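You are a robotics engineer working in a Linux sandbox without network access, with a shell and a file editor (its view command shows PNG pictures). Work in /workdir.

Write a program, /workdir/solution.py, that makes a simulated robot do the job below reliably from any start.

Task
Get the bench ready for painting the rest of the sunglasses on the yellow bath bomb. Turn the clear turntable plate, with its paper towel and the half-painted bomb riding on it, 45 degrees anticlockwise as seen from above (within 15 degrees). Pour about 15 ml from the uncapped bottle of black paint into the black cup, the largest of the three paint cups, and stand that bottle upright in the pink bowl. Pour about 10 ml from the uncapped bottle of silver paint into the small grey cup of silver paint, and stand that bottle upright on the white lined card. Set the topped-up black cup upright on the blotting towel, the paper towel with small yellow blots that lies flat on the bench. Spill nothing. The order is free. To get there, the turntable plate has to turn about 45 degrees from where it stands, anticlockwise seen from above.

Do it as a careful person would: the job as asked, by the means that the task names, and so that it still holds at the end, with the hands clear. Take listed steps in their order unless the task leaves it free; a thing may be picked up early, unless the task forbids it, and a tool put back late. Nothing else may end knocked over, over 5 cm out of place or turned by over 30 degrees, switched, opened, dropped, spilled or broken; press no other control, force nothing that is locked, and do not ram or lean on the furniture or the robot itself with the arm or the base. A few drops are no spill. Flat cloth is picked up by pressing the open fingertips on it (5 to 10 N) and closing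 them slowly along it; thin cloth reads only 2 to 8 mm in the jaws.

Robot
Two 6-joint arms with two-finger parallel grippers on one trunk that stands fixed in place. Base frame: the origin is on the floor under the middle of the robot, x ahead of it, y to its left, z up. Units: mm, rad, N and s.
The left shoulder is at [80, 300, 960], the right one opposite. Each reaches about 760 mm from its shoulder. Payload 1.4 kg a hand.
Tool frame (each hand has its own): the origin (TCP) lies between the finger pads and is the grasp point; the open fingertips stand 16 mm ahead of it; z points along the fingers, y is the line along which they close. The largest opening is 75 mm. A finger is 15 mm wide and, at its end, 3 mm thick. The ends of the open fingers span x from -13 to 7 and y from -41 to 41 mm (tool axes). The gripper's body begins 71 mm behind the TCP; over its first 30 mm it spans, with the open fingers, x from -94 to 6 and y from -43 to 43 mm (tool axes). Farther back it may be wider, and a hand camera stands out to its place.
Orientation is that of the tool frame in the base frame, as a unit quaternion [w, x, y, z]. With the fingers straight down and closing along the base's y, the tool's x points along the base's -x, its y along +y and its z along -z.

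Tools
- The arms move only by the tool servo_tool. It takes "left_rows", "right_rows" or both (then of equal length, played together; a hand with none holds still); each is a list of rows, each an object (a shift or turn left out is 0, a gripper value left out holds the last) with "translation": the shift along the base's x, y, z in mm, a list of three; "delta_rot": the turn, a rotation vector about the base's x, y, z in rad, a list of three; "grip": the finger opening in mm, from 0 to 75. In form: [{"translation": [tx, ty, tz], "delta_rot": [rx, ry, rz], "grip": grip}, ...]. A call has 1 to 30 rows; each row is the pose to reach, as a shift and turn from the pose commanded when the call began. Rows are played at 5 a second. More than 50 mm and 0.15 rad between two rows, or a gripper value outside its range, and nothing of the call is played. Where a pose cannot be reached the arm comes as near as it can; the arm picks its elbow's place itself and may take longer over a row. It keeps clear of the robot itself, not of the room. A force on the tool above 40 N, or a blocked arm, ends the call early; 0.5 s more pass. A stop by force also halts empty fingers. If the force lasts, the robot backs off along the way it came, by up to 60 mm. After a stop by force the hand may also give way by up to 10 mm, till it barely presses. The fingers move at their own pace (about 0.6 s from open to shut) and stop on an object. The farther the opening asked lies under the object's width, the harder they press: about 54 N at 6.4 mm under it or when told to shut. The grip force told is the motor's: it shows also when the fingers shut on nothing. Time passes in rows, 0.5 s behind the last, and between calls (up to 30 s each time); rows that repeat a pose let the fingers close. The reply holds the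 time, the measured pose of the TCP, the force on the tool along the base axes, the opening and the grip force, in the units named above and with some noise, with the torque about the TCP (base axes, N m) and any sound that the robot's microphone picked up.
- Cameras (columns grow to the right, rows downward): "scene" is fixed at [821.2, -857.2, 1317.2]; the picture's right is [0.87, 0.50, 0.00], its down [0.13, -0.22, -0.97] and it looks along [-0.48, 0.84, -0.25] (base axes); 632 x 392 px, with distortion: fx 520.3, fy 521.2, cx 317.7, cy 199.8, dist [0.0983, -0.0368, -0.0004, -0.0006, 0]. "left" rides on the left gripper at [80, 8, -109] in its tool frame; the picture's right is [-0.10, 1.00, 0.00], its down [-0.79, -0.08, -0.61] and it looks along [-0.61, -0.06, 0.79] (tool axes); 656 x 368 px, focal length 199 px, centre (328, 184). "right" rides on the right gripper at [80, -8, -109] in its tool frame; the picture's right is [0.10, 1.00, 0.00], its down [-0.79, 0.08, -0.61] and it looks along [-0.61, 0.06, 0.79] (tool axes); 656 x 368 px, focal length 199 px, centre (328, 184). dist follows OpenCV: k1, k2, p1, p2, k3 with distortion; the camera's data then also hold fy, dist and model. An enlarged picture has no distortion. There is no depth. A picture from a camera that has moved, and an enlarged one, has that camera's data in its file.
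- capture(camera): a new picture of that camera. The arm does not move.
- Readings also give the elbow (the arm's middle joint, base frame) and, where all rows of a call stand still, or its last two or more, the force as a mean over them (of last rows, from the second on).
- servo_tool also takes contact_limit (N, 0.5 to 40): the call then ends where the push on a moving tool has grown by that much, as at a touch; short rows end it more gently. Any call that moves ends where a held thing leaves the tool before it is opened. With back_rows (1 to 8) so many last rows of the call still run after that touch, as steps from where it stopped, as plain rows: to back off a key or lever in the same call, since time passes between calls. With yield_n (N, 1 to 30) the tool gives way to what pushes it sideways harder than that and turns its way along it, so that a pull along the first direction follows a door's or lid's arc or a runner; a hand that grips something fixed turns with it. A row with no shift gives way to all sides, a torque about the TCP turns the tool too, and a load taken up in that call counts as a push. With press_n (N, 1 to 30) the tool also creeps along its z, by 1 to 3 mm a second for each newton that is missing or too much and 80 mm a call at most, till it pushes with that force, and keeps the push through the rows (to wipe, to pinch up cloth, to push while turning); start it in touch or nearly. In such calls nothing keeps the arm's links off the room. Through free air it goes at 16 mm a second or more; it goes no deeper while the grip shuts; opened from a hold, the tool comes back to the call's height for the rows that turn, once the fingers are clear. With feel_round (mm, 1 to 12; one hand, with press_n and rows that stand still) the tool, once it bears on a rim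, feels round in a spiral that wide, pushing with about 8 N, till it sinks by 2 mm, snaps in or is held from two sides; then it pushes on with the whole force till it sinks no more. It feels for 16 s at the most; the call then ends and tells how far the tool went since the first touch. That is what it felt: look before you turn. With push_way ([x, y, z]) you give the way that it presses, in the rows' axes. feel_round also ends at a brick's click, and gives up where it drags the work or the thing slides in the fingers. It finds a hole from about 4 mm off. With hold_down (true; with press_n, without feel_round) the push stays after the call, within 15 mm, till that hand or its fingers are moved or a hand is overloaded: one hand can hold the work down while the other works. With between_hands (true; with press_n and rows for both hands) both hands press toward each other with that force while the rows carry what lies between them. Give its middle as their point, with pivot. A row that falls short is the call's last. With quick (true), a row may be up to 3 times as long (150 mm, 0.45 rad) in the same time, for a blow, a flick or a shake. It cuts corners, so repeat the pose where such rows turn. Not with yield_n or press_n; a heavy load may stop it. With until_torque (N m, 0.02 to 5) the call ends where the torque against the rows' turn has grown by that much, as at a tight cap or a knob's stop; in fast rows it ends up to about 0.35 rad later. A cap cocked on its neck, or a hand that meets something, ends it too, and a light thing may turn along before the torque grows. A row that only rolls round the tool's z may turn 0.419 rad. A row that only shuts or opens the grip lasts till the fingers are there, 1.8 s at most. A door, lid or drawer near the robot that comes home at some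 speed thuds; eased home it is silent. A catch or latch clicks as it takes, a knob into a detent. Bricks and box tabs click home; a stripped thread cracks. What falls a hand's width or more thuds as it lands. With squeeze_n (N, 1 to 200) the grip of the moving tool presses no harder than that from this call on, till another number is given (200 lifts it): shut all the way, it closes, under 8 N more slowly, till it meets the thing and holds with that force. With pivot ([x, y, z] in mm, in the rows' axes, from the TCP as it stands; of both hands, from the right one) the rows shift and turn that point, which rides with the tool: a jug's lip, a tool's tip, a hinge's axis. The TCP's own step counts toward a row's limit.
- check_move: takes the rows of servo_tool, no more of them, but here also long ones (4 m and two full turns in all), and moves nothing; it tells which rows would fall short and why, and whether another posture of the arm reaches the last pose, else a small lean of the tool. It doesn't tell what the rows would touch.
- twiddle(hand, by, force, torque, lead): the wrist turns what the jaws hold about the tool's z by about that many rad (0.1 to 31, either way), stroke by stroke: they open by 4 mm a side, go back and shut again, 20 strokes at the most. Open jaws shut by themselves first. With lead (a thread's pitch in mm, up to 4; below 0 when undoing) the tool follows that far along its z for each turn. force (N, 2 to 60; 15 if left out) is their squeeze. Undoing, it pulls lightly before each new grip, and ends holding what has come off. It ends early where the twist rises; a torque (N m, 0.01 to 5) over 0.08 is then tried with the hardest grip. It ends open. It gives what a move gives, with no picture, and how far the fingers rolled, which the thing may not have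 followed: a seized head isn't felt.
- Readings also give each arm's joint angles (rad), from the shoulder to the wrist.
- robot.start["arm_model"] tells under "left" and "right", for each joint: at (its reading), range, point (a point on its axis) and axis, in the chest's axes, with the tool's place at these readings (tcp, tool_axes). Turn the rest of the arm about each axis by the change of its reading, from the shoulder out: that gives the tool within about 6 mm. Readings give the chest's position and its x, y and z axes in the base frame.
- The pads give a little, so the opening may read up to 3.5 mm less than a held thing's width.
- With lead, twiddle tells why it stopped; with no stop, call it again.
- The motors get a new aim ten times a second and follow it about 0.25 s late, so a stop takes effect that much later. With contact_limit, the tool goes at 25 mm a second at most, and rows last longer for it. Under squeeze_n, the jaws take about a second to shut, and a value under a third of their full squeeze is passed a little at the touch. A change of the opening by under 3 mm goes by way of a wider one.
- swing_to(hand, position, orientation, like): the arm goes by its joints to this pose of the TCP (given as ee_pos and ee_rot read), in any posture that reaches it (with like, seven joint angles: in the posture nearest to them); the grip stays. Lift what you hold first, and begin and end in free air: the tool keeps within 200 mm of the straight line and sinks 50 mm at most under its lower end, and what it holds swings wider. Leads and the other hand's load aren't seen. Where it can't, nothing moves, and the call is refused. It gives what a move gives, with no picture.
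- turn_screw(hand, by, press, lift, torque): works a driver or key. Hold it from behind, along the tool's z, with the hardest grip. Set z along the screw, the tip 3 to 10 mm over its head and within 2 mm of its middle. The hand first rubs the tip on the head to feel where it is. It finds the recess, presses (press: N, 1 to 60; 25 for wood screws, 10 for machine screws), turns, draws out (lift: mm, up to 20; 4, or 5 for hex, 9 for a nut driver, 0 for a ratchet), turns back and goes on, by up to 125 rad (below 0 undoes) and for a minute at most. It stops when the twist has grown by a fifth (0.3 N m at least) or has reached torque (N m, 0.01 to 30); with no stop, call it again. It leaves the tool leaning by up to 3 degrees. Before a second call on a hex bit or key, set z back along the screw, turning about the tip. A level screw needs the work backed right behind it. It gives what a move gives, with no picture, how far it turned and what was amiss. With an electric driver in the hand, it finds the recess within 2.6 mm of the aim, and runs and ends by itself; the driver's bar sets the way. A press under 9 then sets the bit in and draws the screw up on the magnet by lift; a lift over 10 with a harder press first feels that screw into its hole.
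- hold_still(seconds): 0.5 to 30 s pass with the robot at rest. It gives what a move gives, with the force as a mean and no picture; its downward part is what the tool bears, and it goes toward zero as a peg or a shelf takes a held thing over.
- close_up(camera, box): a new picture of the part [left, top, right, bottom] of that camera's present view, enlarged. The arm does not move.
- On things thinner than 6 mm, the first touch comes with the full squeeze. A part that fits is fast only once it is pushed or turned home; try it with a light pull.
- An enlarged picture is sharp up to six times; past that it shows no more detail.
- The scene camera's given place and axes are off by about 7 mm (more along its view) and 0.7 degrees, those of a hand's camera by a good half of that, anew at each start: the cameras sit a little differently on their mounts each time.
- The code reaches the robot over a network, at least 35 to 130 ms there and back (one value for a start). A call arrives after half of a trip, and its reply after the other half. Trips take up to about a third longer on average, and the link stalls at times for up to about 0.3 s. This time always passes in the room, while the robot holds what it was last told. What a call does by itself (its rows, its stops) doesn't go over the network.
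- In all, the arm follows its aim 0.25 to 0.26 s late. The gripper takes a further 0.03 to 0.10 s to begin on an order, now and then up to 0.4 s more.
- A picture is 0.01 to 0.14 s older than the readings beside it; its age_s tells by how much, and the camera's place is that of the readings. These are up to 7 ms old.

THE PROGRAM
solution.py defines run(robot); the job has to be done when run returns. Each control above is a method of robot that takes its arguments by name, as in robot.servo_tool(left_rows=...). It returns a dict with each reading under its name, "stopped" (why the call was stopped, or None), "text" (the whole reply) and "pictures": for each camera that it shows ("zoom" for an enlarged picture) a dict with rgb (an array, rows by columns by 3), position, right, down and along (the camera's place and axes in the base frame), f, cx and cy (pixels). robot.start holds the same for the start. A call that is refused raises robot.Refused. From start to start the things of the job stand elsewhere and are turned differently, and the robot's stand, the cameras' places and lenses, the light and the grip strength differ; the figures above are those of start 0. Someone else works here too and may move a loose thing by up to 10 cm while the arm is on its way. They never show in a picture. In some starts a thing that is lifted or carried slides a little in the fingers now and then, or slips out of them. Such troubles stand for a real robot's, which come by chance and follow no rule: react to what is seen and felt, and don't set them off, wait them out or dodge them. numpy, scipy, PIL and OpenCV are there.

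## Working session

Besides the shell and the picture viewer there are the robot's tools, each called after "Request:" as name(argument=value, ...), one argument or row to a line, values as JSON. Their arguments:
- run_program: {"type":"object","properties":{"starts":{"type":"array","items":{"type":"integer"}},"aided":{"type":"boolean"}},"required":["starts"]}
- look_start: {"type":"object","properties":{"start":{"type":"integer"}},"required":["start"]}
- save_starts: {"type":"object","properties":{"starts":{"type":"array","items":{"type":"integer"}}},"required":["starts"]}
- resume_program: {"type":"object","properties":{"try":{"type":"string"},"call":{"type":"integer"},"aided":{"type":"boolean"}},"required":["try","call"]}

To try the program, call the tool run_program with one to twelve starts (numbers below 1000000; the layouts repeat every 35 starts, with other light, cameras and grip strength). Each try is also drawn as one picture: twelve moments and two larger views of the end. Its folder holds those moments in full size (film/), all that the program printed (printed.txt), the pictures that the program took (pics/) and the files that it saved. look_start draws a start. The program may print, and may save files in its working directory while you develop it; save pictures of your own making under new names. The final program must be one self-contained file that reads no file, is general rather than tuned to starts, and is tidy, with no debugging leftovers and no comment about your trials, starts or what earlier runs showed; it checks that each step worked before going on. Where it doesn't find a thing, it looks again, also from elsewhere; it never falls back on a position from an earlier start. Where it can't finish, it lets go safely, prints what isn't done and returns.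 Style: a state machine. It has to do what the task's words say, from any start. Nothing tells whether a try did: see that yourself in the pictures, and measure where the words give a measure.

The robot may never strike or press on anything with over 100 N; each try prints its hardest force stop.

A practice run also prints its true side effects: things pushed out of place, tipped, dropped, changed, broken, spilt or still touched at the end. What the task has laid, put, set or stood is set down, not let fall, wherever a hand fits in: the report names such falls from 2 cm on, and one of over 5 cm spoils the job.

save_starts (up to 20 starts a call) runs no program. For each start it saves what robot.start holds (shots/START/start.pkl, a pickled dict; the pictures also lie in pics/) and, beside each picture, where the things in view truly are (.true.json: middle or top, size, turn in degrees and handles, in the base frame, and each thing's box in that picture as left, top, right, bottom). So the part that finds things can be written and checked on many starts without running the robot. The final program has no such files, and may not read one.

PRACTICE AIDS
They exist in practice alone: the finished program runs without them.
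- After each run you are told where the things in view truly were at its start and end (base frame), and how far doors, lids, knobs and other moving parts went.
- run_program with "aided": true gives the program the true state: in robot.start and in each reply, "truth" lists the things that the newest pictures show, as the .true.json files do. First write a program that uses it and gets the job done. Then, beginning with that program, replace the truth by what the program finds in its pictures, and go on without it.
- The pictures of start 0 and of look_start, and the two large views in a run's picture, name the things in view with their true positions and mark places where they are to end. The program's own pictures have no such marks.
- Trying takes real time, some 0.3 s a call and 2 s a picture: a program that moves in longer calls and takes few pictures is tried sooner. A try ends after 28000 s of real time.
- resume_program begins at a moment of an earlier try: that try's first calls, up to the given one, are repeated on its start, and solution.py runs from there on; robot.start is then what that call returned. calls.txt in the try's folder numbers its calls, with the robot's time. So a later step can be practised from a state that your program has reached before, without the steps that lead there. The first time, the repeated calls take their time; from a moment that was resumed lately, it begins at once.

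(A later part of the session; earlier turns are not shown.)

```bash
cd /workdir; cat src/p1_geometry.py src/p2_views.py
```

```text
"""Gets the bench ready for painting: two pours, two bottles and a cup put away, one plate turned.

The mottled bench top is mapped first. Every later picture is placed on that map, which tells
where its camera, and so the hand, truly is. A state machine then works through the job.
"""
import enum
import functools
import itertools
from dataclasses import dataclass

import cv2
import numpy as np
from scipy import ndimage
from scipy.optimize import least_squares
from scipy.spatial.transform import Rotation

BENCH = 900.0
OPEN = 75.0
HANDS = {"left": 1.0, "right": -1.0}
DEG = np.pi / 180
UP = np.array([0.0, 0.0, 1.0])


class Trouble(Exception):
    """A step could not be carried out."""


class Moved(Trouble):
    """Something no longer stands where the plan took it to be."""


class NoRoom(Trouble):
    """No way was found that is within reach and clear of everything."""


# ---------------------------------------------------------------- poses

def turn(axis, angle):
    """Poses (4 x 4) that turn about the x, y or z axis."""
    angle = np.asarray(angle, float)
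    i, j = {"x": (1, 2), "y": (2, 0), "z": (0, 1)}[axis]
    out = np.tile(np.eye(4), angle.shape + (1, 1))
    out[..., i, i] = out[..., j, j] = np.cos(angle)
    out[..., j, i] = np.sin(angle)
    out[..., i, j] = -np.sin(angle)
    return out


def shift(x, y, z):
    """Poses (4 x 4) that shift."""
    way = np.stack(np.broadcast_arrays(x, y, z), -1)
    out = np.tile(np.eye(4), way.shape[:-1] + (1, 1))
    out[..., :3, 3] = way
    return out


def carry(pose, points):
    """Points of a pose's own frame, in the outer frame."""
    return np.asarray(points) @ np.swapaxes(pose[..., :3, :3], -1, -2) + pose[..., None, :3, 3]


def nudge(pose, step):
    """The pose after a shift and a turn about its own origin, both in the outer axes."""
    out = pose.copy()
    out[:3, :3] = Rotation.from_rotvec(step[3:]).as_matrix() @ pose[:3, :3]
    out[:3, 3] += step[:3]
    return out


def step_between(a, b):
    """The nudge that takes pose a to pose b."""
    spin = Rotation.from_matrix(b[..., :3, :3] @ np.swapaxes(a[..., :3, :3], -1, -2))
    return np.concatenate([b[..., :3, 3] - a[..., :3, 3], spin.as_rotvec()], -1)


def straight(*poses, spacing=6.0):
    """Closely spaced poses along straight lines through the given ones."""
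    out = [poses[0]]
    for a, b in zip(poses, poses[1:]):
        step = step_between(a, b)
        count = int(max(norm(step[:3]), 150 * norm(step[3:])) / spacing) + 1
        out += [nudge(a, step * (k + 1) / count) for k in range(count)]
    return np.array(out)


def norm(vectors):
    return np.linalg.norm(vectors, axis=-1)


def lean(pose):
    """The angle between a pose's z axis and the vertical."""
    return np.arccos(np.clip(pose[..., 2, 2], -1, 1))


def yaw(pose):
    return np.arctan2(pose[1, 0], pose[0, 0])


def levelled(poses, most=0.0):
    """The poses turned the shortest way, about their origins, till they lean by no more than the most."""
    axis = np.cross(poses[..., :3, 2], UP)
    spin = Rotation.from_rotvec(axis * (np.maximum(lean(poses) - most, 0) / (norm(axis) + 1e-12))[..., None])
    out = poses.copy()
    out[..., :3, :3] = spin.as_matrix() @ poses[..., :3, :3]
    return out


def wrapped(angle, period=2 * np.pi):
    return (angle + period / 2) % period - period / 2


def circle(radius, z=0.0, count=32):
    angle = np.arange(count) * 2 * np.pi / count
    return np.stack([radius * np.cos(angle), radius * np.sin(angle), np.full(count, z)], -1)


def combinations(*axes):
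    """One flat array for each axis, together running through all their combinations."""
    return [a.ravel() for a in np.meshgrid(*axes, indexing="ij")]


# ---------------------------------------------------------------- the arm's build

UPPER_ARM, FOREARM, WRIST_LINK = 264.0, (245.0, 60.0), 74.0
FINGERS_DOWN = np.diag([-1.0, 1.0, -1.0, 1.0])
WRIST_TO_TCP = np.array([44.0, 0.0, 166.3])
JOINT_LOW = np.array([-1.6, -1.0, -1.12, -3.1, -1.536, -2.059])
JOINT_HIGH = np.array([1.6, 2.059, 1.48, -0.035, 1.536, 2.059])


def joints_of(hand, reply):
    """Six joint angles, zero with the forearm level and the fingers down, alike for both arms."""
    q, side = reply[hand + "_joint angles"], HANDS[hand]
    return np.array([-side * q[0], q[1], q[3] - np.pi / 2, q[4] - np.pi / 2,
                     side * (q[5] - np.pi / 2), side * q[6]])


def links(base, q):
    """The poses of upper arm, forearm, wrist and tool, for an arm that stands on the pose base."""
    q = np.moveaxis(np.asarray(q, float), -1, 0)
    upper = base @ turn("z", q[0]) @ shift(20, 0, 0) @ turn("y", q[1])
    fore = upper @ shift(0, 0, UPPER_ARM) @ turn("y", q[2])
    wrist = fore @ shift(FOREARM[0], 0, FOREARM[1]) @ turn("y", q[3]) @ shift(0, 0, -WRIST_LINK)
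    tool = wrist @ turn("x", q[4]) @ turn("z", q[5]) @ (FINGERS_DOWN @ shift(*WRIST_TO_TCP))
    return upper, fore, wrist, tool


def tool_pose(base, q):
    return links(base, q)[3]


def solve_joints(base, pose):
    """Joint angles for tool poses. Out of reach, the elbow comes out beyond its limit."""
    pose = np.linalg.inv(base) @ pose
    wrist = pose[..., :3, 3] - pose[..., :3, :3] @ WRIST_TO_TCP
    heading = np.arctan2(wrist[..., 1], wrist[..., 0])
    m = turn("z", -heading) @ pose @ FINGERS_DOWN
    pitch = np.arctan2(m[..., 0, 2], m[..., 2, 2])
    out = norm(wrist[..., :2]) - 20 + WRIST_LINK * np.sin(pitch)
    up = wrist[..., 2] + WRIST_LINK * np.cos(pitch)
    span = np.hypot(out, up)
    cosine = (UPPER_ARM ** 2 + span ** 2 - np.hypot(*FOREARM) ** 2) / (2 * UPPER_ARM * span)
    shoulder = np.arctan2(out, up) - np.arccos(np.clip(cosine, -1, 1))
    fore = np.arctan2(out - UPPER_ARM * np.sin(shoulder),
                      up - UPPER_ARM * np.cos(shoulder)) - np.arctan2(*FOREARM)
    return np.stack([heading, shoulder, fore - shoulder, pitch - fore,
                     -np.arcsin(np.clip(m[..., 1, 2], -1, 1)),
                     np.arctan2(m[..., 1, 0], m[..., 1, 1])], -1)


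def joint_room(q):
    """How far the joints are from their nearest limit."""
    return np.minimum(q - JOINT_LOW, JOINT_HIGH - q).min(-1)


def joint_line(*postures, spacing=0.025):
    """Closely spaced postures along straight lines through the given ones."""
    out = [np.array(postures[:1], float)]
    for a, b in zip(postures, postures[1:]):
        count = int(np.abs(np.subtract(b, a) * [1, 1, 1, 0.6, 0.5, 0.4]).max() / spacing) + 2
        out.append(np.linspace(a, b, count)[1:])
    return np.concatenate(out)


# Bodies are sets of balls, each a row of x, y, z and radius.
FINGER = np.array([(x, thick / 2, z, thick / 2)
                   for z, back, front, thick in [(14, -4, 5, 4), (7, -11, 5, 5), (0, -19, 5, 6),
                                                 (-9, -27, 4, 8), (-19, -34, 2, 12),
                                                 (-31, -42, 0, 16), (-44, -55, -2, 22),
                                                 (-58, -83, -3, 26)]
                   for x in np.linspace(back, front, int((front - back) / max(9, thick)) + 2)])
PALM = np.array([(x, y, -73, 14) for x in (-83, -57, -31, -5) for y in (-32, -11, 11, 32)], float)
BARREL = np.array([(-44, 0, z, 31) for z in (-100, -125, -150, -175)] + [(-83, 0, -97, 16)], float)
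ARM_LINKS = [np.array([(0, 0, z, 45) for z in range(66, 265, 66)], float),
             np.array([(x, 0, 58, 40) for x in range(0, 246, 49)], float),
             np.array([(45, 0, 0, 34), (70, 0, 0, 36), (60, 0, 25, 32)], float)]


def carry_balls(pose, balls):
    centres = carry(pose, balls[:, :3])
    return np.concatenate([centres, np.broadcast_to(balls[:, 3:], centres.shape[:-1] + (1,))], -1)


def finger_balls(opening):
    return [(FINGER + [0, opening / 2, 0, 0]) * [1, side, 1, 1] for side in (1, -1)]


def arm_parts(base, q, opening, mount):
    """The arm as a list of convex parts. The last two are the camera's stalk and the camera."""
    camera = mount[:3, 3] - 13 * mount[:3, 2]
    stalk = np.c_[np.linspace([-10, 0, camera[2]], camera, 6)[:-1], np.full(5, 8.0)]
    *arm, tool = links(base, q)
    gripper = finger_balls(opening) + [PALM, BARREL, stalk, np.r_[camera, 19.0][None]]
    return ([carry_balls(pose, part) for pose, part in zip(arm, ARM_LINKS)]
            + [carry_balls(tool, part) for part in gripper])


# ---------------------------------------------------------------- pictures and the bench map

def blur(image, sigma):
    return cv2.GaussianBlur(image, (0, 0), sigma)


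def camera_pose(picture):
    pose = shift(*picture["position"])
    axes = np.array([picture["right"], picture["down"], picture["along"]]).T
    pose[:3, :3] = Rotation.from_matrix(axes).as_matrix()
    return pose


class Grid:
    """Level points in rows (along x) and columns (along y)."""

    def __init__(self, low, high, cell):
        self.low, self.cell = np.array(low, float), cell
        x, y = np.meshgrid(*(np.arange(a, b, cell) for a, b in zip(low, high)), indexing="ij")
        self.xy = np.stack([x, y], -1)
        self.shape = x.shape

    @classmethod
    def around(cls, centre, reach, cell):
        return cls(centre[:2] - reach, centre[:2] + reach, cell)


BENCH_GRID = Grid((290, -850), (980, 750), 1.5)


class View:
    """A picture without distortion, and the pose of the camera that took it."""

    def __init__(self, picture, pose=None):
        self.rgb, self.f = picture["rgb"], picture["f"]
        self.centre = np.array([picture["cx"], picture["cy"]]) - 0.5
        self.lens = np.array([[self.f, 0, self.centre[0]], [0, self.f, self.centre[1]], [0, 0, 1]])
        self.free = np.ones(self.rgb.shape[:2], np.float32)
        if "dist" in picture:
            lens = self.lens.copy()
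            lens[1, 1] = picture["fy"]
            self.rgb, self.free = (cv2.undistort(a, lens, np.array(picture["dist"], float), None, self.lens)
                                   for a in (self.rgb, self.free))
        self.size = np.array(self.free.shape[::-1])
        self.pose = camera_pose(picture) if pose is None else pose
        self.expected = self.pose
        red, green, blue = np.moveaxis(np.log(self.rgb.astype(np.float32) + 6), -1, 0)
        self.tones = np.dstack([(red + green + blue) / 3, red - green, green - blue])
        self.bench_tone = np.zeros(3, np.float32)
        self.located = False

    @property
    def eye(self):
        return self.pose[:3, 3]

    def project(self, points):
        local = (points - self.eye) @ self.pose[:3, :3]
        depth = local[..., 2:]
        return np.where(depth > 5, local[..., :2] / np.maximum(depth, 5) * self.f + self.centre, -1e4)

    def rays(self, pixels):
        """Directions in the camera's own axes."""
        return np.concatenate([(pixels - self.centre) / self.f, np.ones(pixels.shape[:-1] + (1,))], -1)

    def at_pixels(self, image, pixels):
        pixels = pixels.astype(np.float32)
        flat = cv2.remap(image, pixels.reshape(-1, pixels.shape[-2], 2), None, cv2.INTER_LINEAR)
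        return flat.reshape(pixels.shape[:-1] + image.shape[2:])

    def at_points(self, image, points):
        return self.at_pixels(image, self.project(points))

    def from_above(self, image, grid, z):
        """The image as it would lie on the level plane at height z."""
        plane = np.array([[0, grid.cell, grid.low[0] - self.eye[0]],
                          [grid.cell, 0, grid.low[1] - self.eye[1]], [0, 0, z - self.eye[2]]])
        warp = self.lens @ self.pose[:3, :3].T @ plane
        out = cv2.warpPerspective(image, warp, grid.shape[::-1], flags=cv2.INTER_LINEAR | cv2.WARP_INVERSE_MAP)
        rows, columns = np.ogrid[:grid.shape[0], :grid.shape[1]]
        out[warp[2, 0] * columns < 5 - warp[2, 2] - warp[2, 1] * rows] = 0
        return out

    def outline(self, points):
        """The convex outline, in pixels, of those of the points that lie ahead."""
        pixels = self.project(points)
        pixels = pixels[pixels[:, 0] != -1e4].astype(np.float32)
        return cv2.convexHull(pixels)[:, 0] if len(pixels) > 2 else pixels

    def cover(self, mask, points, value=0):
        outline = self.outline(points)
        if len(outline) > 2:
            cv2.fillConvexPoly(mask, np.round(outline).astype(np.int32), value)

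    def hide(self, balls):
        """Marks what lies behind a convex set of balls as not seen."""
        ways = np.array([w for w in itertools.product((-1, 0, 1), repeat=3) if any(w)], float)
        skin = balls[:, None, :3] + (balls[:, None, 3:] + 1) * ways / norm(ways)[:, None]
        self.cover(self.free, skin.reshape(-1, 3))

    def texture(self):
        """The bench top's mottle from above, and where it shows. Also learns the bench's colour."""
        tones = self.from_above(self.tones, BENCH_GRID, BENCH)
        seen = self.from_above(self.free, BENCH_GRID, BENCH) > 0.99
        seen &= norm(BENCH_GRID.xy - self.eye[:2]) < 4.5 * (self.eye[2] - BENCH)
        if seen.sum() < 1000:
            return np.zeros((2,) + BENCH_GRID.shape, np.float32)
        smooth = blur(tones, 1.0)
        sample = smooth[seen][::5]
        self.bench_tone = np.median(sample[sample[:, 0] > np.percentile(sample[:, 0], 75) - 0.4], 0)
        off = smooth - self.bench_tone
        bench = seen & (np.abs(off[..., 0] + 0.05) < 0.5) & (np.abs(off[..., 1:]).max(-1) < 0.075)
        bench = cv2.erode(bench.astype(np.float32), np.ones((7, 7)))
        grey = tones[..., 0] * bench
        fine, coarse = (blur(grey, s) / (blur(bench, s) + 1e-6) for s in (0.9, 3.5))
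        mottle = (fine - coarse) * bench
        return mottle / (np.sqrt(blur(mottle ** 2, 8) / (blur(bench, 8) + 1e-6)) + 1e-3), bench

    def bare(self):
        """Which pixels have the colour of the bare bench."""
        off = blur(self.tones, 0.7) - self.bench_tone
        bare = (off[..., 0] > -0.6) & (off[..., 0] < 0.45) & (np.abs(off[..., 1:]).max(-1) < 0.07)
        return bare.astype(np.float32)

    def rays_to(self, spots):
        """Directions, in the camera's own axes, to spots (x, y) of the bench."""
        return (np.c_[spots, np.full(len(spots), BENCH)] - self.eye) @ self.pose[:3, :3]

    def landing(self, rays):
        """Where rays meet the bench, and how these spots move with a nudge of the camera."""
        ways = rays @ self.pose[:3, :3].T
        ways = ways * (BENCH - self.eye[2]) / ways[:, 2:]
        slide = np.concatenate([np.tile(np.eye(2), (len(ways), 1, 1)), -ways[:, :2, None] / ways[:, 2:, None]], -1)
        return (self.eye + ways)[:, :2], np.concatenate([slide, np.cross(ways[:, None], slide)], -1)


def match_textures(first, second, reach, count, half=18):
    """Pairs of bench spots that look alike in two textures, at most reach cells apart."""
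    (a, a_shown), (b, b_shown) = first, second
    width = 2 * half + 1
    share = cv2.blur(a_shown, (width, width))
    usable = (share > 0.6) & (cv2.blur(b_shown, (width, width)) > 0.5)
    stride = max(10, int(np.sqrt(usable.sum() / count)))
    b = np.pad(b, reach)
    pairs = []
    for i, j in np.argwhere(usable[half:-half:stride, half:-half:stride]) * stride:
        score = cv2.matchTemplate(b[i:i + width + 2 * reach, j:j + width + 2 * reach],
                                  a[i:i + width, j:j + width], cv2.TM_CCORR)
        m, n = np.unravel_index(score.argmax(), score.shape)
        if score[m, n] > 0.28 * width ** 2 * share[i + half, j + half] and 0 < min(m, n) <= max(m, n) < 2 * reach:
            peak = np.array([m + vertex(*score[m - 1:m + 2, n]), n + vertex(*score[m, n - 1:n + 2])])
            spot = BENCH_GRID.xy[i + half, j + half]
            pairs.append([spot, spot + (peak - reach) * BENCH_GRID.cell])
    return np.array(pairs).reshape(-1, 2, 2)


def vertex(before, at, after):
    """Where the parabola through three evenly spaced values peaks, from the middle one."""
    return (before - after) / (2 * min(before + after - 2 * at, -1e-9))


POSE_PRIOR = np.repeat([1 / 10.0, 1 / (3 * DEG)], 3) ** 2


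def adjust_together(views, ties):
    """Moves the cameras till tied rays meet on the bench. Returns each view's count of good ties."""
    size = 6 * len(views)
    heights = np.tile([0, 0, 1.0, 0, 0, 0], len(views))
    for scale in (20, 10, 5, 3, 2, 1.5, 1, 1, 0.7, 0.7):
        weights = np.tile(POSE_PRIOR, len(views))
        matrix = np.diag(weights) + 100 * np.outer(heights, heights)
        slope = weights * np.concatenate([step_between(v.expected, v.pose) for v in views])
        good = np.zeros(len(views))
        for i, j, rays_i, rays_j in ties:
            (a, move_a), (b, move_b) = views[i].landing(rays_i), views[j].landing(rays_j)
            weight = 1 / (scale + norm(a - b) ** 2 / scale) ** 2
            move = np.concatenate([move_a, -move_b], -1)
            index = np.r_[6 * i:6 * i + 6, 6 * j:6 * j + 6]
            matrix[np.ix_(index, index)] += np.einsum("n,nka,nkb->ab", weight, move, move)
            slope[index] += np.einsum("n,nka,nk->a", weight, move, a - b)
            good[[i, j]] += (norm(a - b) < 1.2).sum()
        for view, step in zip(views, np.linalg.solve(matrix, -slope).reshape(-1, 6)):
            view.pose = nudge(view.pose, step)
    return good


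def register(views):
    """Brings a set of views into agreement about the bench top."""
    for reach in (44, 10, 4):
        textures = [view.texture() for view in views]
        ties = []
        for i, j in itertools.combinations(range(len(views)), 2):
            pairs = match_textures(textures[i], textures[j], reach, 45)
            if len(pairs) >= 4:
                ties.append((i, j, views[i].rays_to(pairs[:, 0]), views[j].rays_to(pairs[:, 1])))
        for view, good in zip(views, adjust_together(views, ties)):
            view.located = good >= 30


class BenchMap:
    """The mottle of the bench top, by which later pictures are placed."""

    def __init__(self, views):
        mottle, count = (sum(part) for part in zip(*(view.texture() for view in views)))
        self.texture = mottle / np.maximum(count, 1) ** 0.85, np.minimum(count, 1)

    def locate(self, view):
        """Corrects the view's pose, if it shows enough of the bench."""
        for reach in (16, 4):
            pairs = match_textures(view.texture(), self.texture, reach, 130)
            if len(pairs) < 15:
                view.pose = view.expected
                return
            rays = view.rays_to(pairs[:, 0])
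            for scale in (8, 4, 2, 1, 0.6, 0.6):
                spots, move = view.landing(rays)
                miss = spots - pairs[:, 1]
                weight = 1 / (scale + norm(miss) ** 2 / scale) ** 2
                matrix = np.diag(10 * POSE_PRIOR) + np.einsum("n,nka,nkb->ab", weight, move, move)
                slope = (10 * POSE_PRIOR * step_between(view.expected, view.pose)
                         + np.einsum("n,nka,nk->a", weight, move, miss))
                view.pose = nudge(view.pose, np.linalg.solve(matrix, -slope))
        change = step_between(view.expected, view.pose)
        view.located = ((norm(miss) < 1).sum() >= max(15, 0.4 * len(miss))
                        and norm(change[:3]) < 15 and norm(change[3:]) < 4 * DEG)
        if not view.located:
            view.pose = view.expected
```

```bash
cd /workdir; cat src/p3_find.py
```

```text
# ---------------------------------------------------------------- finding things

# Weights on a view's tones (brightness, red over green, green over blue): 1 is a clear contrast.
GREY, WHITE, BRIGHT = (-1.5, -2.2, -2.2), (2.2, -3.0, -3.0), (6.0, 0.0, 0.0)
PAINT, PINK, YELLOW = (-2.5, -2.5, -2.5), (0.0, 8.0, -8.0), (0.0, 0.0, 3.0)


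@dataclass(eq=False)
class Mark:
    """Points at one height with a tone: an outline if they have normals, else a patch."""
    points: np.ndarray
    tone: tuple
    normals: np.ndarray = None
    gap: float = 3.0
    weight: float = 1.0


def round_mark(radius, z, tone, gap=3.0, weight=1.0, facing=1):
    return Mark(circle(radius, z, 24), tone, circle(facing, 0, 24), gap, weight)


def oblong_mark(length, width, z, centre=(0, 0)):
    corners = np.array([(1, 1), (-1, 1), (-1, -1), (1, -1), (1, 1)]) * (length / 2, width / 2) + centre
    points = np.concatenate([np.linspace(a, b, 15)[1::2] for a, b in zip(corners, corners[1:])])
    normals = np.repeat([(0, 1, 0), (-1, 0, 0), (0, -1, 0), (1, 0, 0)], 7, 0)
    return Mark(np.c_[points, np.full(len(points), z)], WHITE, normals.astype(float), 6.0)


@dataclass(eq=False)
class Shape:
    """What a kind of thing looks like. The first mark is the outline by which it is measured.
    The body is points where it is not see-through, the wall its radius at several heights."""
    marks: list = ()
    body: np.ndarray = None
    cell: float = 0.0
    wall: tuple = ()
    hollow: bool = False
    sides: tuple = ()
    symmetry: float = 0.0
    floor: float = 0.0
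    arcs: tuple = ()

    @property
    def radius(self):
        return min(self.sides) / 2 if self.sides else max(r for r, _ in self.wall)

    @property
    def height(self):
        return self.wall[-1][1]

    def skin(self):
        if self.sides:
            return self.marks[0].points + 3 * self.marks[0].normals
        return np.concatenate([circle(r + 2, z, 16) for r, z in self.wall])

    def balls(self):
        radii, heights = np.transpose(self.wall)
        centres = np.concatenate([circle(np.interp(z, heights, radii) - 2, z, 10)
                                  for z in np.linspace(2, self.height - 2, int(self.height / 16) + 1)])
        return np.c_[centres, np.full(len(centres), 2.5)]

    def distances(self):
        """A table of distances to the wall, by height and by distance from the axis."""
        outline = [(0, self.wall[0][1]), *self.wall] + ([] if self.hollow else [(0, self.height)])
        outline = [np.round(outline).astype(np.int32)]
        free = cv2.polylines(np.ones((200, 220), np.uint8), outline, False, 0)
        return ndimage.distance_transform_edt(free if self.hollow else cv2.fillPoly(free, outline, 0))


def cup_shape(foot, rim, height):
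    return Shape([round_mark(rim, height - 1, GREY), round_mark(foot, 1, GREY, weight=0.5),
                  Mark(circle(0.75 * rim, height - 1, 12), GREY, weight=0.5)],
                 body=np.r_[circle(rim - 8, height - 6, 16), circle(foot - 4, 6, 16)], cell=2.0,
                 wall=((foot, 0), (rim - 2, height - 2), (rim, height)), arcs=((foot, 0, False), (rim, height, False)))


def sheet_shape(length, width, thickness):
    return Shape([oblong_mark(length, width, thickness / 2), Mark(circle(width / 3, 1, 8), WHITE, weight=0.5)],
                 body=oblong_mark(length - 24, width - 24, 1).points, cell=4.0,
                 sides=(length, width), symmetry=np.pi, floor=thickness)


BOTTLE = Shape([round_mark(13.4, 88, BRIGHT, 1.8), round_mark(10, 88, BRIGHT, 1.8, facing=-1),
                round_mark(18, 3, PAINT, weight=0.7), Mark(circle(10, 8, 8), PAINT, weight=0.7)],
               body=np.r_[circle(12, 8, 12), circle(12, 20, 12)], cell=1.5,
               wall=((18.5, 0), (19.1, 72), (10.5, 87), (13.4, 87.3), (13.4, 89.3), (10.3, 89.5), (10.3, 103)),
               arcs=((18.7, 0.3, False), (13.4, 89.3, False), (13.4, 87.3, True),
                     (10.3, 87.3, False), (10.3, 87.3, True)))
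BLACK_CUP, SILVER_CUP = cup_shape(22, 35.2, 36), cup_shape(18.5, 29.2, 27)
CARD, BLOTTER = sheet_shape(127, 76, 2.0), sheet_shape(230, 152, 1.0)
BOWL = Shape([round_mark(58, 49, PINK, 4.0), Mark(circle(40, 49, 12), PINK)], body=circle(47, 40), cell=3.0,
             wall=((22, 4), (38, 12), (49, 25), (55, 38), (58, 51)), hollow=True, floor=7.0)
LID = Shape([round_mark(13.5, 14, WHITE), Mark(circle(8, 14, 8), WHITE)], body=circle(5, 8, 12), cell=2.5,
            wall=((14, 0), (14, 16)))
# The turntable shows by its towel and the bomb. Its origin is the pivot; the towel overhangs along -x.
TURNTABLE = Shape([oblong_mark(175, 138, 18, (-10, 2.8)), Mark(circle(22, 32, 8), YELLOW, weight=0.5),
                   Mark(circle(34, 33, 24) + [-4, 4, 0], YELLOW, circle(1, 0, 24), 5.0, 0.5)],
                  body=circle(50, 18), cell=4.0, wall=((120, 0), (120, 21), (45, 22), (45, 55)),
                  sides=(152, 152), symmetry=2 * np.pi)


@dataclass(eq=False)
class Thing:
    name: str
    shape: Shape
    pose: np.ndarray
    lost: bool = False
    false_alarms: int = 0

    @property
    def place(self):
        return self.pose[:3, 3]

    @property
    def most_bare(self):
        """The share of it that may pass for bare bench. A bottle's label often does."""
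        return (0.32 if self.shape in (BOTTLE, TURNTABLE) else 0.15) + 0.15 * self.false_alarms


def toned(view, tone):
    return (view.tones - view.bench_tone) @ np.array(tone, np.float32)


def likeness(shape, views, grid, foot=BENCH):
    """How well the shape fits the views at each grid point (0 to 1), and at which turn."""
    pad = int(max(norm(m.points[:, :2]).max() + m.gap for m in shape.marks) / grid.cell) + 2
    rows, columns = grid.shape
    wide = Grid(grid.low - pad * grid.cell, grid.xy[-1, -1] + (pad + 1) * grid.cell, grid.cell)
    yaws = np.arange(0, shape.symmetry or 1e-3, 5 * DEG)
    total = np.zeros((len(yaws), rows, columns), np.float32)

    def window(image, point):
        i, j = np.round(point[:2] / grid.cell).astype(int) + pad
        return image[i:i + rows, j:j + columns]

    for mark in shape.marks:
        z = foot + mark.points[0, 2]
        layers = [(v.from_above(toned(v, mark.tone), wide, z), v.from_above(v.free, wide, z) > 0.99) for v in views]
        if shape.symmetry:
            count = sum(seen for _, seen in layers).astype(np.float32)
            layers = [(sum(np.clip(tone, -0.3, 2) * seen for tone, seen in layers) / np.maximum(count, 1), count > 0)]
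        for score, angle in zip(total, yaws):
            fit, shown = np.zeros((2, rows, columns), np.float32)
            gaps = 0 if mark.normals is None else mark.gap * mark.normals
            inner, outer = (carry(turn("z", angle), mark.points + side * gaps) for side in (-1, 1))
            for (tone, seen), (a, b) in itertools.product(layers, zip(inner, outer)):
                both = window(seen, a) & window(seen, b)
                contrast = window(tone, a) - (0 if mark.normals is None else window(tone, b))
                fit += np.clip(contrast, -0.5, 1) * both
                shown += both
            score += mark.weight * fit / (shown + len(inner) * (0.1 + 0.03 * len(layers)))
    return total.max(0) / sum(m.weight for m in shape.marks), yaws[total.argmax(0)]


def search(shape, views, low, high, taken=(), foot=BENCH):
    """The likeliest pose of the shape in a part of the bench, clear of the taken things, and its likeness."""
    grid = Grid(low, high, shape.cell)
    score, yaws = likeness(shape, views, grid, foot)
    for other in taken:
        score[norm(grid.xy - other.place[:2]) < 0.7 * (other.shape.radius + shape.radius)] = 0
    best = np.unravel_index(score.argmax(), score.shape)
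    return shift(*grid.xy[best], foot) @ turn("z", yaws[best]), score[best]


def edge_offsets(view, image, points, normals, reach):
    """For each point, how far along its normal the image falls most, by how much, and if all that shows."""
    along = np.linspace(-reach - 1.5, reach + 1.5, 61)
    lines = points[:, None] + along[:, None] * normals[:, None]
    profile = view.at_points(image, lines)
    fall = -ndimage.gaussian_filter1d(profile, 2.0, axis=1, order=1)
    span = int(1.5 / (along[1] - along[0]))
    at = span + fall[:, span:-span].argmax(1)
    rows = np.arange(len(at))
    return along[at], profile[rows, at - span] - profile[rows, at + span], view.at_points(view.free, lines).min(1) > 0.99


def refine(shape, views, pose):
    """Fits the shape's outline closely. Returns the pose, and the share of the shown outline that agrees."""
    mark = shape.marks[0]
    images = [toned(view, mark.tone) for view in views]
    for reach, scale in ((mark.gap + 1.5, 1.5), (2.5, 0.5)):
        points, normals = carry(pose, mark.points), mark.normals @ pose[:3, :3].T
        moves = np.c_[normals[:, :2], np.cross(points - pose[:3, 3], normals)[:, 2] / 100]
        offsets, weights, shown = [], [], 0
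        for view, image in zip(views, images):
            offset, contrast, seen = edge_offsets(view, image, points, normals, reach)
            across = norm(np.cross(points - view.eye, normals)) / norm(points - view.eye) ** 2
            sharp = np.minimum(view.f * across, 2.5)
            seen &= sharp > 0.3
            offsets.append(offset)
            weights.append(seen * (contrast > 0.25) * sharp)
            shown += seen.sum()
        offsets, weights, moves = np.ravel(offsets), np.ravel(weights), np.tile(moves, (len(views), 1))
        step = np.zeros(3)
        for _ in range(8):
            trust = weights / (1 + ((offsets - moves @ step) / scale) ** 2)
            step = np.linalg.solve(moves.T * trust @ moves + 0.05 * np.eye(3), moves.T @ (trust * offsets))
        pose = nudge(pose, np.r_[step[:2], 0, 0, 0, step[2] / 100])
    agree = ((weights > 0) & (np.abs(offsets - moves @ step) < 0.35 * mark.gap + 0.2)).sum()
    return pose, agree / max(shown, 0.6 * len(points))


def side_edges(shape, eye):
    """Points and normals of the edges that a round thing shows to an eye beside it, in its own frame."""
    radii, heights = np.transpose(shape.wall)
    z = np.linspace(3, shape.height - 3, 22)
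    r = np.interp(z, heights, radii)
    flare = np.clip(np.gradient(r, z), -1, 1)
    rows = [(side * np.arccos(r / norm(eye[:2])), r, z, 1, -flare) for side in (1, -1)]
    rows += [(np.linspace(-1.2, 1.2, 13) + behind * np.pi, radius, height, 0, 1) for radius, height, behind in shape.arcs]
    angle, r, z, out, up = np.concatenate([np.broadcast_arrays(*row) for row in rows], 1)
    angle = angle + np.arctan2(eye[1], eye[0])
    normals = np.c_[out * np.cos(angle), out * np.sin(angle), up]
    return np.c_[r * np.cos(angle), r * np.sin(angle), z], normals / norm(normals)[:, None]


# How far a thing may be off in its own frame: along x, y and z, and in degrees about x and y.
STANDING, HELD = np.array([7, 7, 1.5, 0.3, 0.3]), np.array([5, 0.5, 9, 0.4, 6])


def fit_edges(shape, view, pose, spread):
    """Fits a round thing to a view from beside it. Returns its pose, and how well that fits (0 to 1)."""
    points, normals = side_edges(shape, (np.linalg.inv(pose) @ view.pose)[:3, 3])
    tones = blur(view.tones * np.float32([1, 2, 2]), 0.7)
    chance = np.random.default_rng(0)
    waist = 0.6 * shape.height

    def moved(steps):
        x, y, z, roll, pitch = steps.T
        return pose @ shift(x, y, z + waist) @ turn("y", pitch * DEG) @ turn("x", roll * DEG) @ shift(0, 0, -waist)

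    best = np.zeros((1, 5))
    for scale, gap, kept in ((1, 2.0, 60), (0.4, 1.4, 30), (0.2, 1.0, 20), (0.1, 0.8, 10), (0.05, 0.8, 10)):
        steps = best[chance.integers(len(best), size=3000)]
        steps = np.r_[best, steps + chance.normal(size=steps.shape) * np.maximum(scale * spread, 0.12)]
        inner, outer = (view.at_points(tones, carry(moved(steps), points + side * gap * normals)) for side in (-1, 1))
        fit = np.tanh(norm(inner - outer) / 0.3).mean(1) - 0.02 * np.tanh(steps[:, [0, 4]] ** 2 / 25).sum(1)
        best = steps[np.argsort(-fit)[:kept]]
    return moved(np.median(best, 0)), fit.max()


def bare_share(thing, view):
    """How much of the thing's place looks like the bare bench around it."""
    ring = carry(thing.pose, circle(norm(thing.shape.skin()[:, :2]).max() + 12, 0, 48))[None]
    body = carry(thing.pose, thing.shape.body)[None]
    tones = blur(view.tones, 0.7)
    around = view.at_points(tones, ring)[view.at_points(view.bare() * view.free, ring) > 0.99]
    shown = view.at_points(tones, body)[view.at_points(view.free, body) > 0.99]
    bench = np.median(around, 0) if len(around) > 3 else view.bench_tone
    return (np.abs(shown - bench) < [0.18, 0.04, 0.04]).all(-1).sum() / (len(shown) + 5)


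def inner_radius(cup, z):
    (foot, _), (top, height) = cup.shape.wall[:2]
    return foot - 1.5 + (top - foot) * z / height


def millilitres(cup, level):
    """What a cup holds up to a level."""
    low, high = inner_radius(cup, 0), inner_radius(cup, level)
    return np.pi * level * (low ** 2 + low * high + high ** 2) / 3000


def in_sight(cup, points, eye):
    """Which points on a cup's inner wall face the eye, and show through the cup's mouth."""
    points, ways = points - cup.place, eye - points
    at_rim = points + ways * (cup.shape.height - points[..., 2:]) / ways[..., 2:]
    facing = -(points * ways)[..., :2].sum(-1) / (norm(points[..., :2]) * norm(ways[..., :2]))
    return (facing > 0.3) & (norm(at_rim[..., :2]) < cup.shape.radius - 5)


def paint_level(cup, view, lowest):
    """The height of the line where the paint meets the cup's far wall, and how clear it is (0 to 1)."""
    heights = np.arange(lowest - 0.8, cup.shape.height - 3, 0.1)
    points = cup.place + np.array([circle(inner_radius(cup, z), z, 144) for z in heights])
    tones = view.at_points(blur(view.tones * np.float32([1, 2, 2]), 1.0), points)
    seen = in_sight(cup, points, view.eye) & (view.at_points(view.free, points) > 0.99)
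    seen = seen[16:] & seen[:-16]
    edge = (np.tanh(norm(tones[16:] - tones[:-16]) / 0.35) * seen).sum(1) / (seen.sum(1) + 3)
    edge = ndimage.gaussian_filter1d(edge, 4.0)
    return heights[8 + edge.argmax()], edge.max()


def paint_darkness(bottle, views):
    """How much darker than the bench the lower part of a bottle looks."""
    points = carry(bottle.pose, circle(8, 8, 8))[None]
    return -np.median(np.concatenate([(v.at_points(v.tones, points)[..., 0] - v.bench_tone[0])
                                      [v.at_points(v.free, points) > 0.99] for v in views]))


CLUTTER_GRID = Grid((200, -900), (930, 900), 6.0)
CLUTTER_LEVELS = BENCH + np.arange(0, 216, 6.0)


def find_clutter(views, things):
    """Cells above the bench that other objects may fill: no view sees through them to bare bench."""
    shape = CLUTTER_GRID.shape + CLUTTER_LEVELS.shape
    empty, filled = np.zeros((2,) + shape)
    for view in views:
        bare = view.free * view.bare()
        other = view.free - bare
        for thing in things:
            view.cover(other, carry(thing.pose, thing.shape.skin()))
            if thing.shape in (CARD, BLOTTER):
                view.cover(bare, carry(thing.pose, thing.shape.skin()), 1)
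        for k, z in enumerate(CLUTTER_LEVELS):
            empty[..., k] += view.from_above(bare, CLUTTER_GRID, z)
            filled[..., k] += view.from_above(other, CLUTTER_GRID, z)
    cells = np.logical_and.accumulate((filled > 1.5) & (empty < 0.5 + 0.12 * filled), -1)
    front = np.argmax((empty[..., 0] > 2 * filled[..., 0] + 1).mean(1) > 0.6)
    cells[:front + 3] = False
    return cells
```

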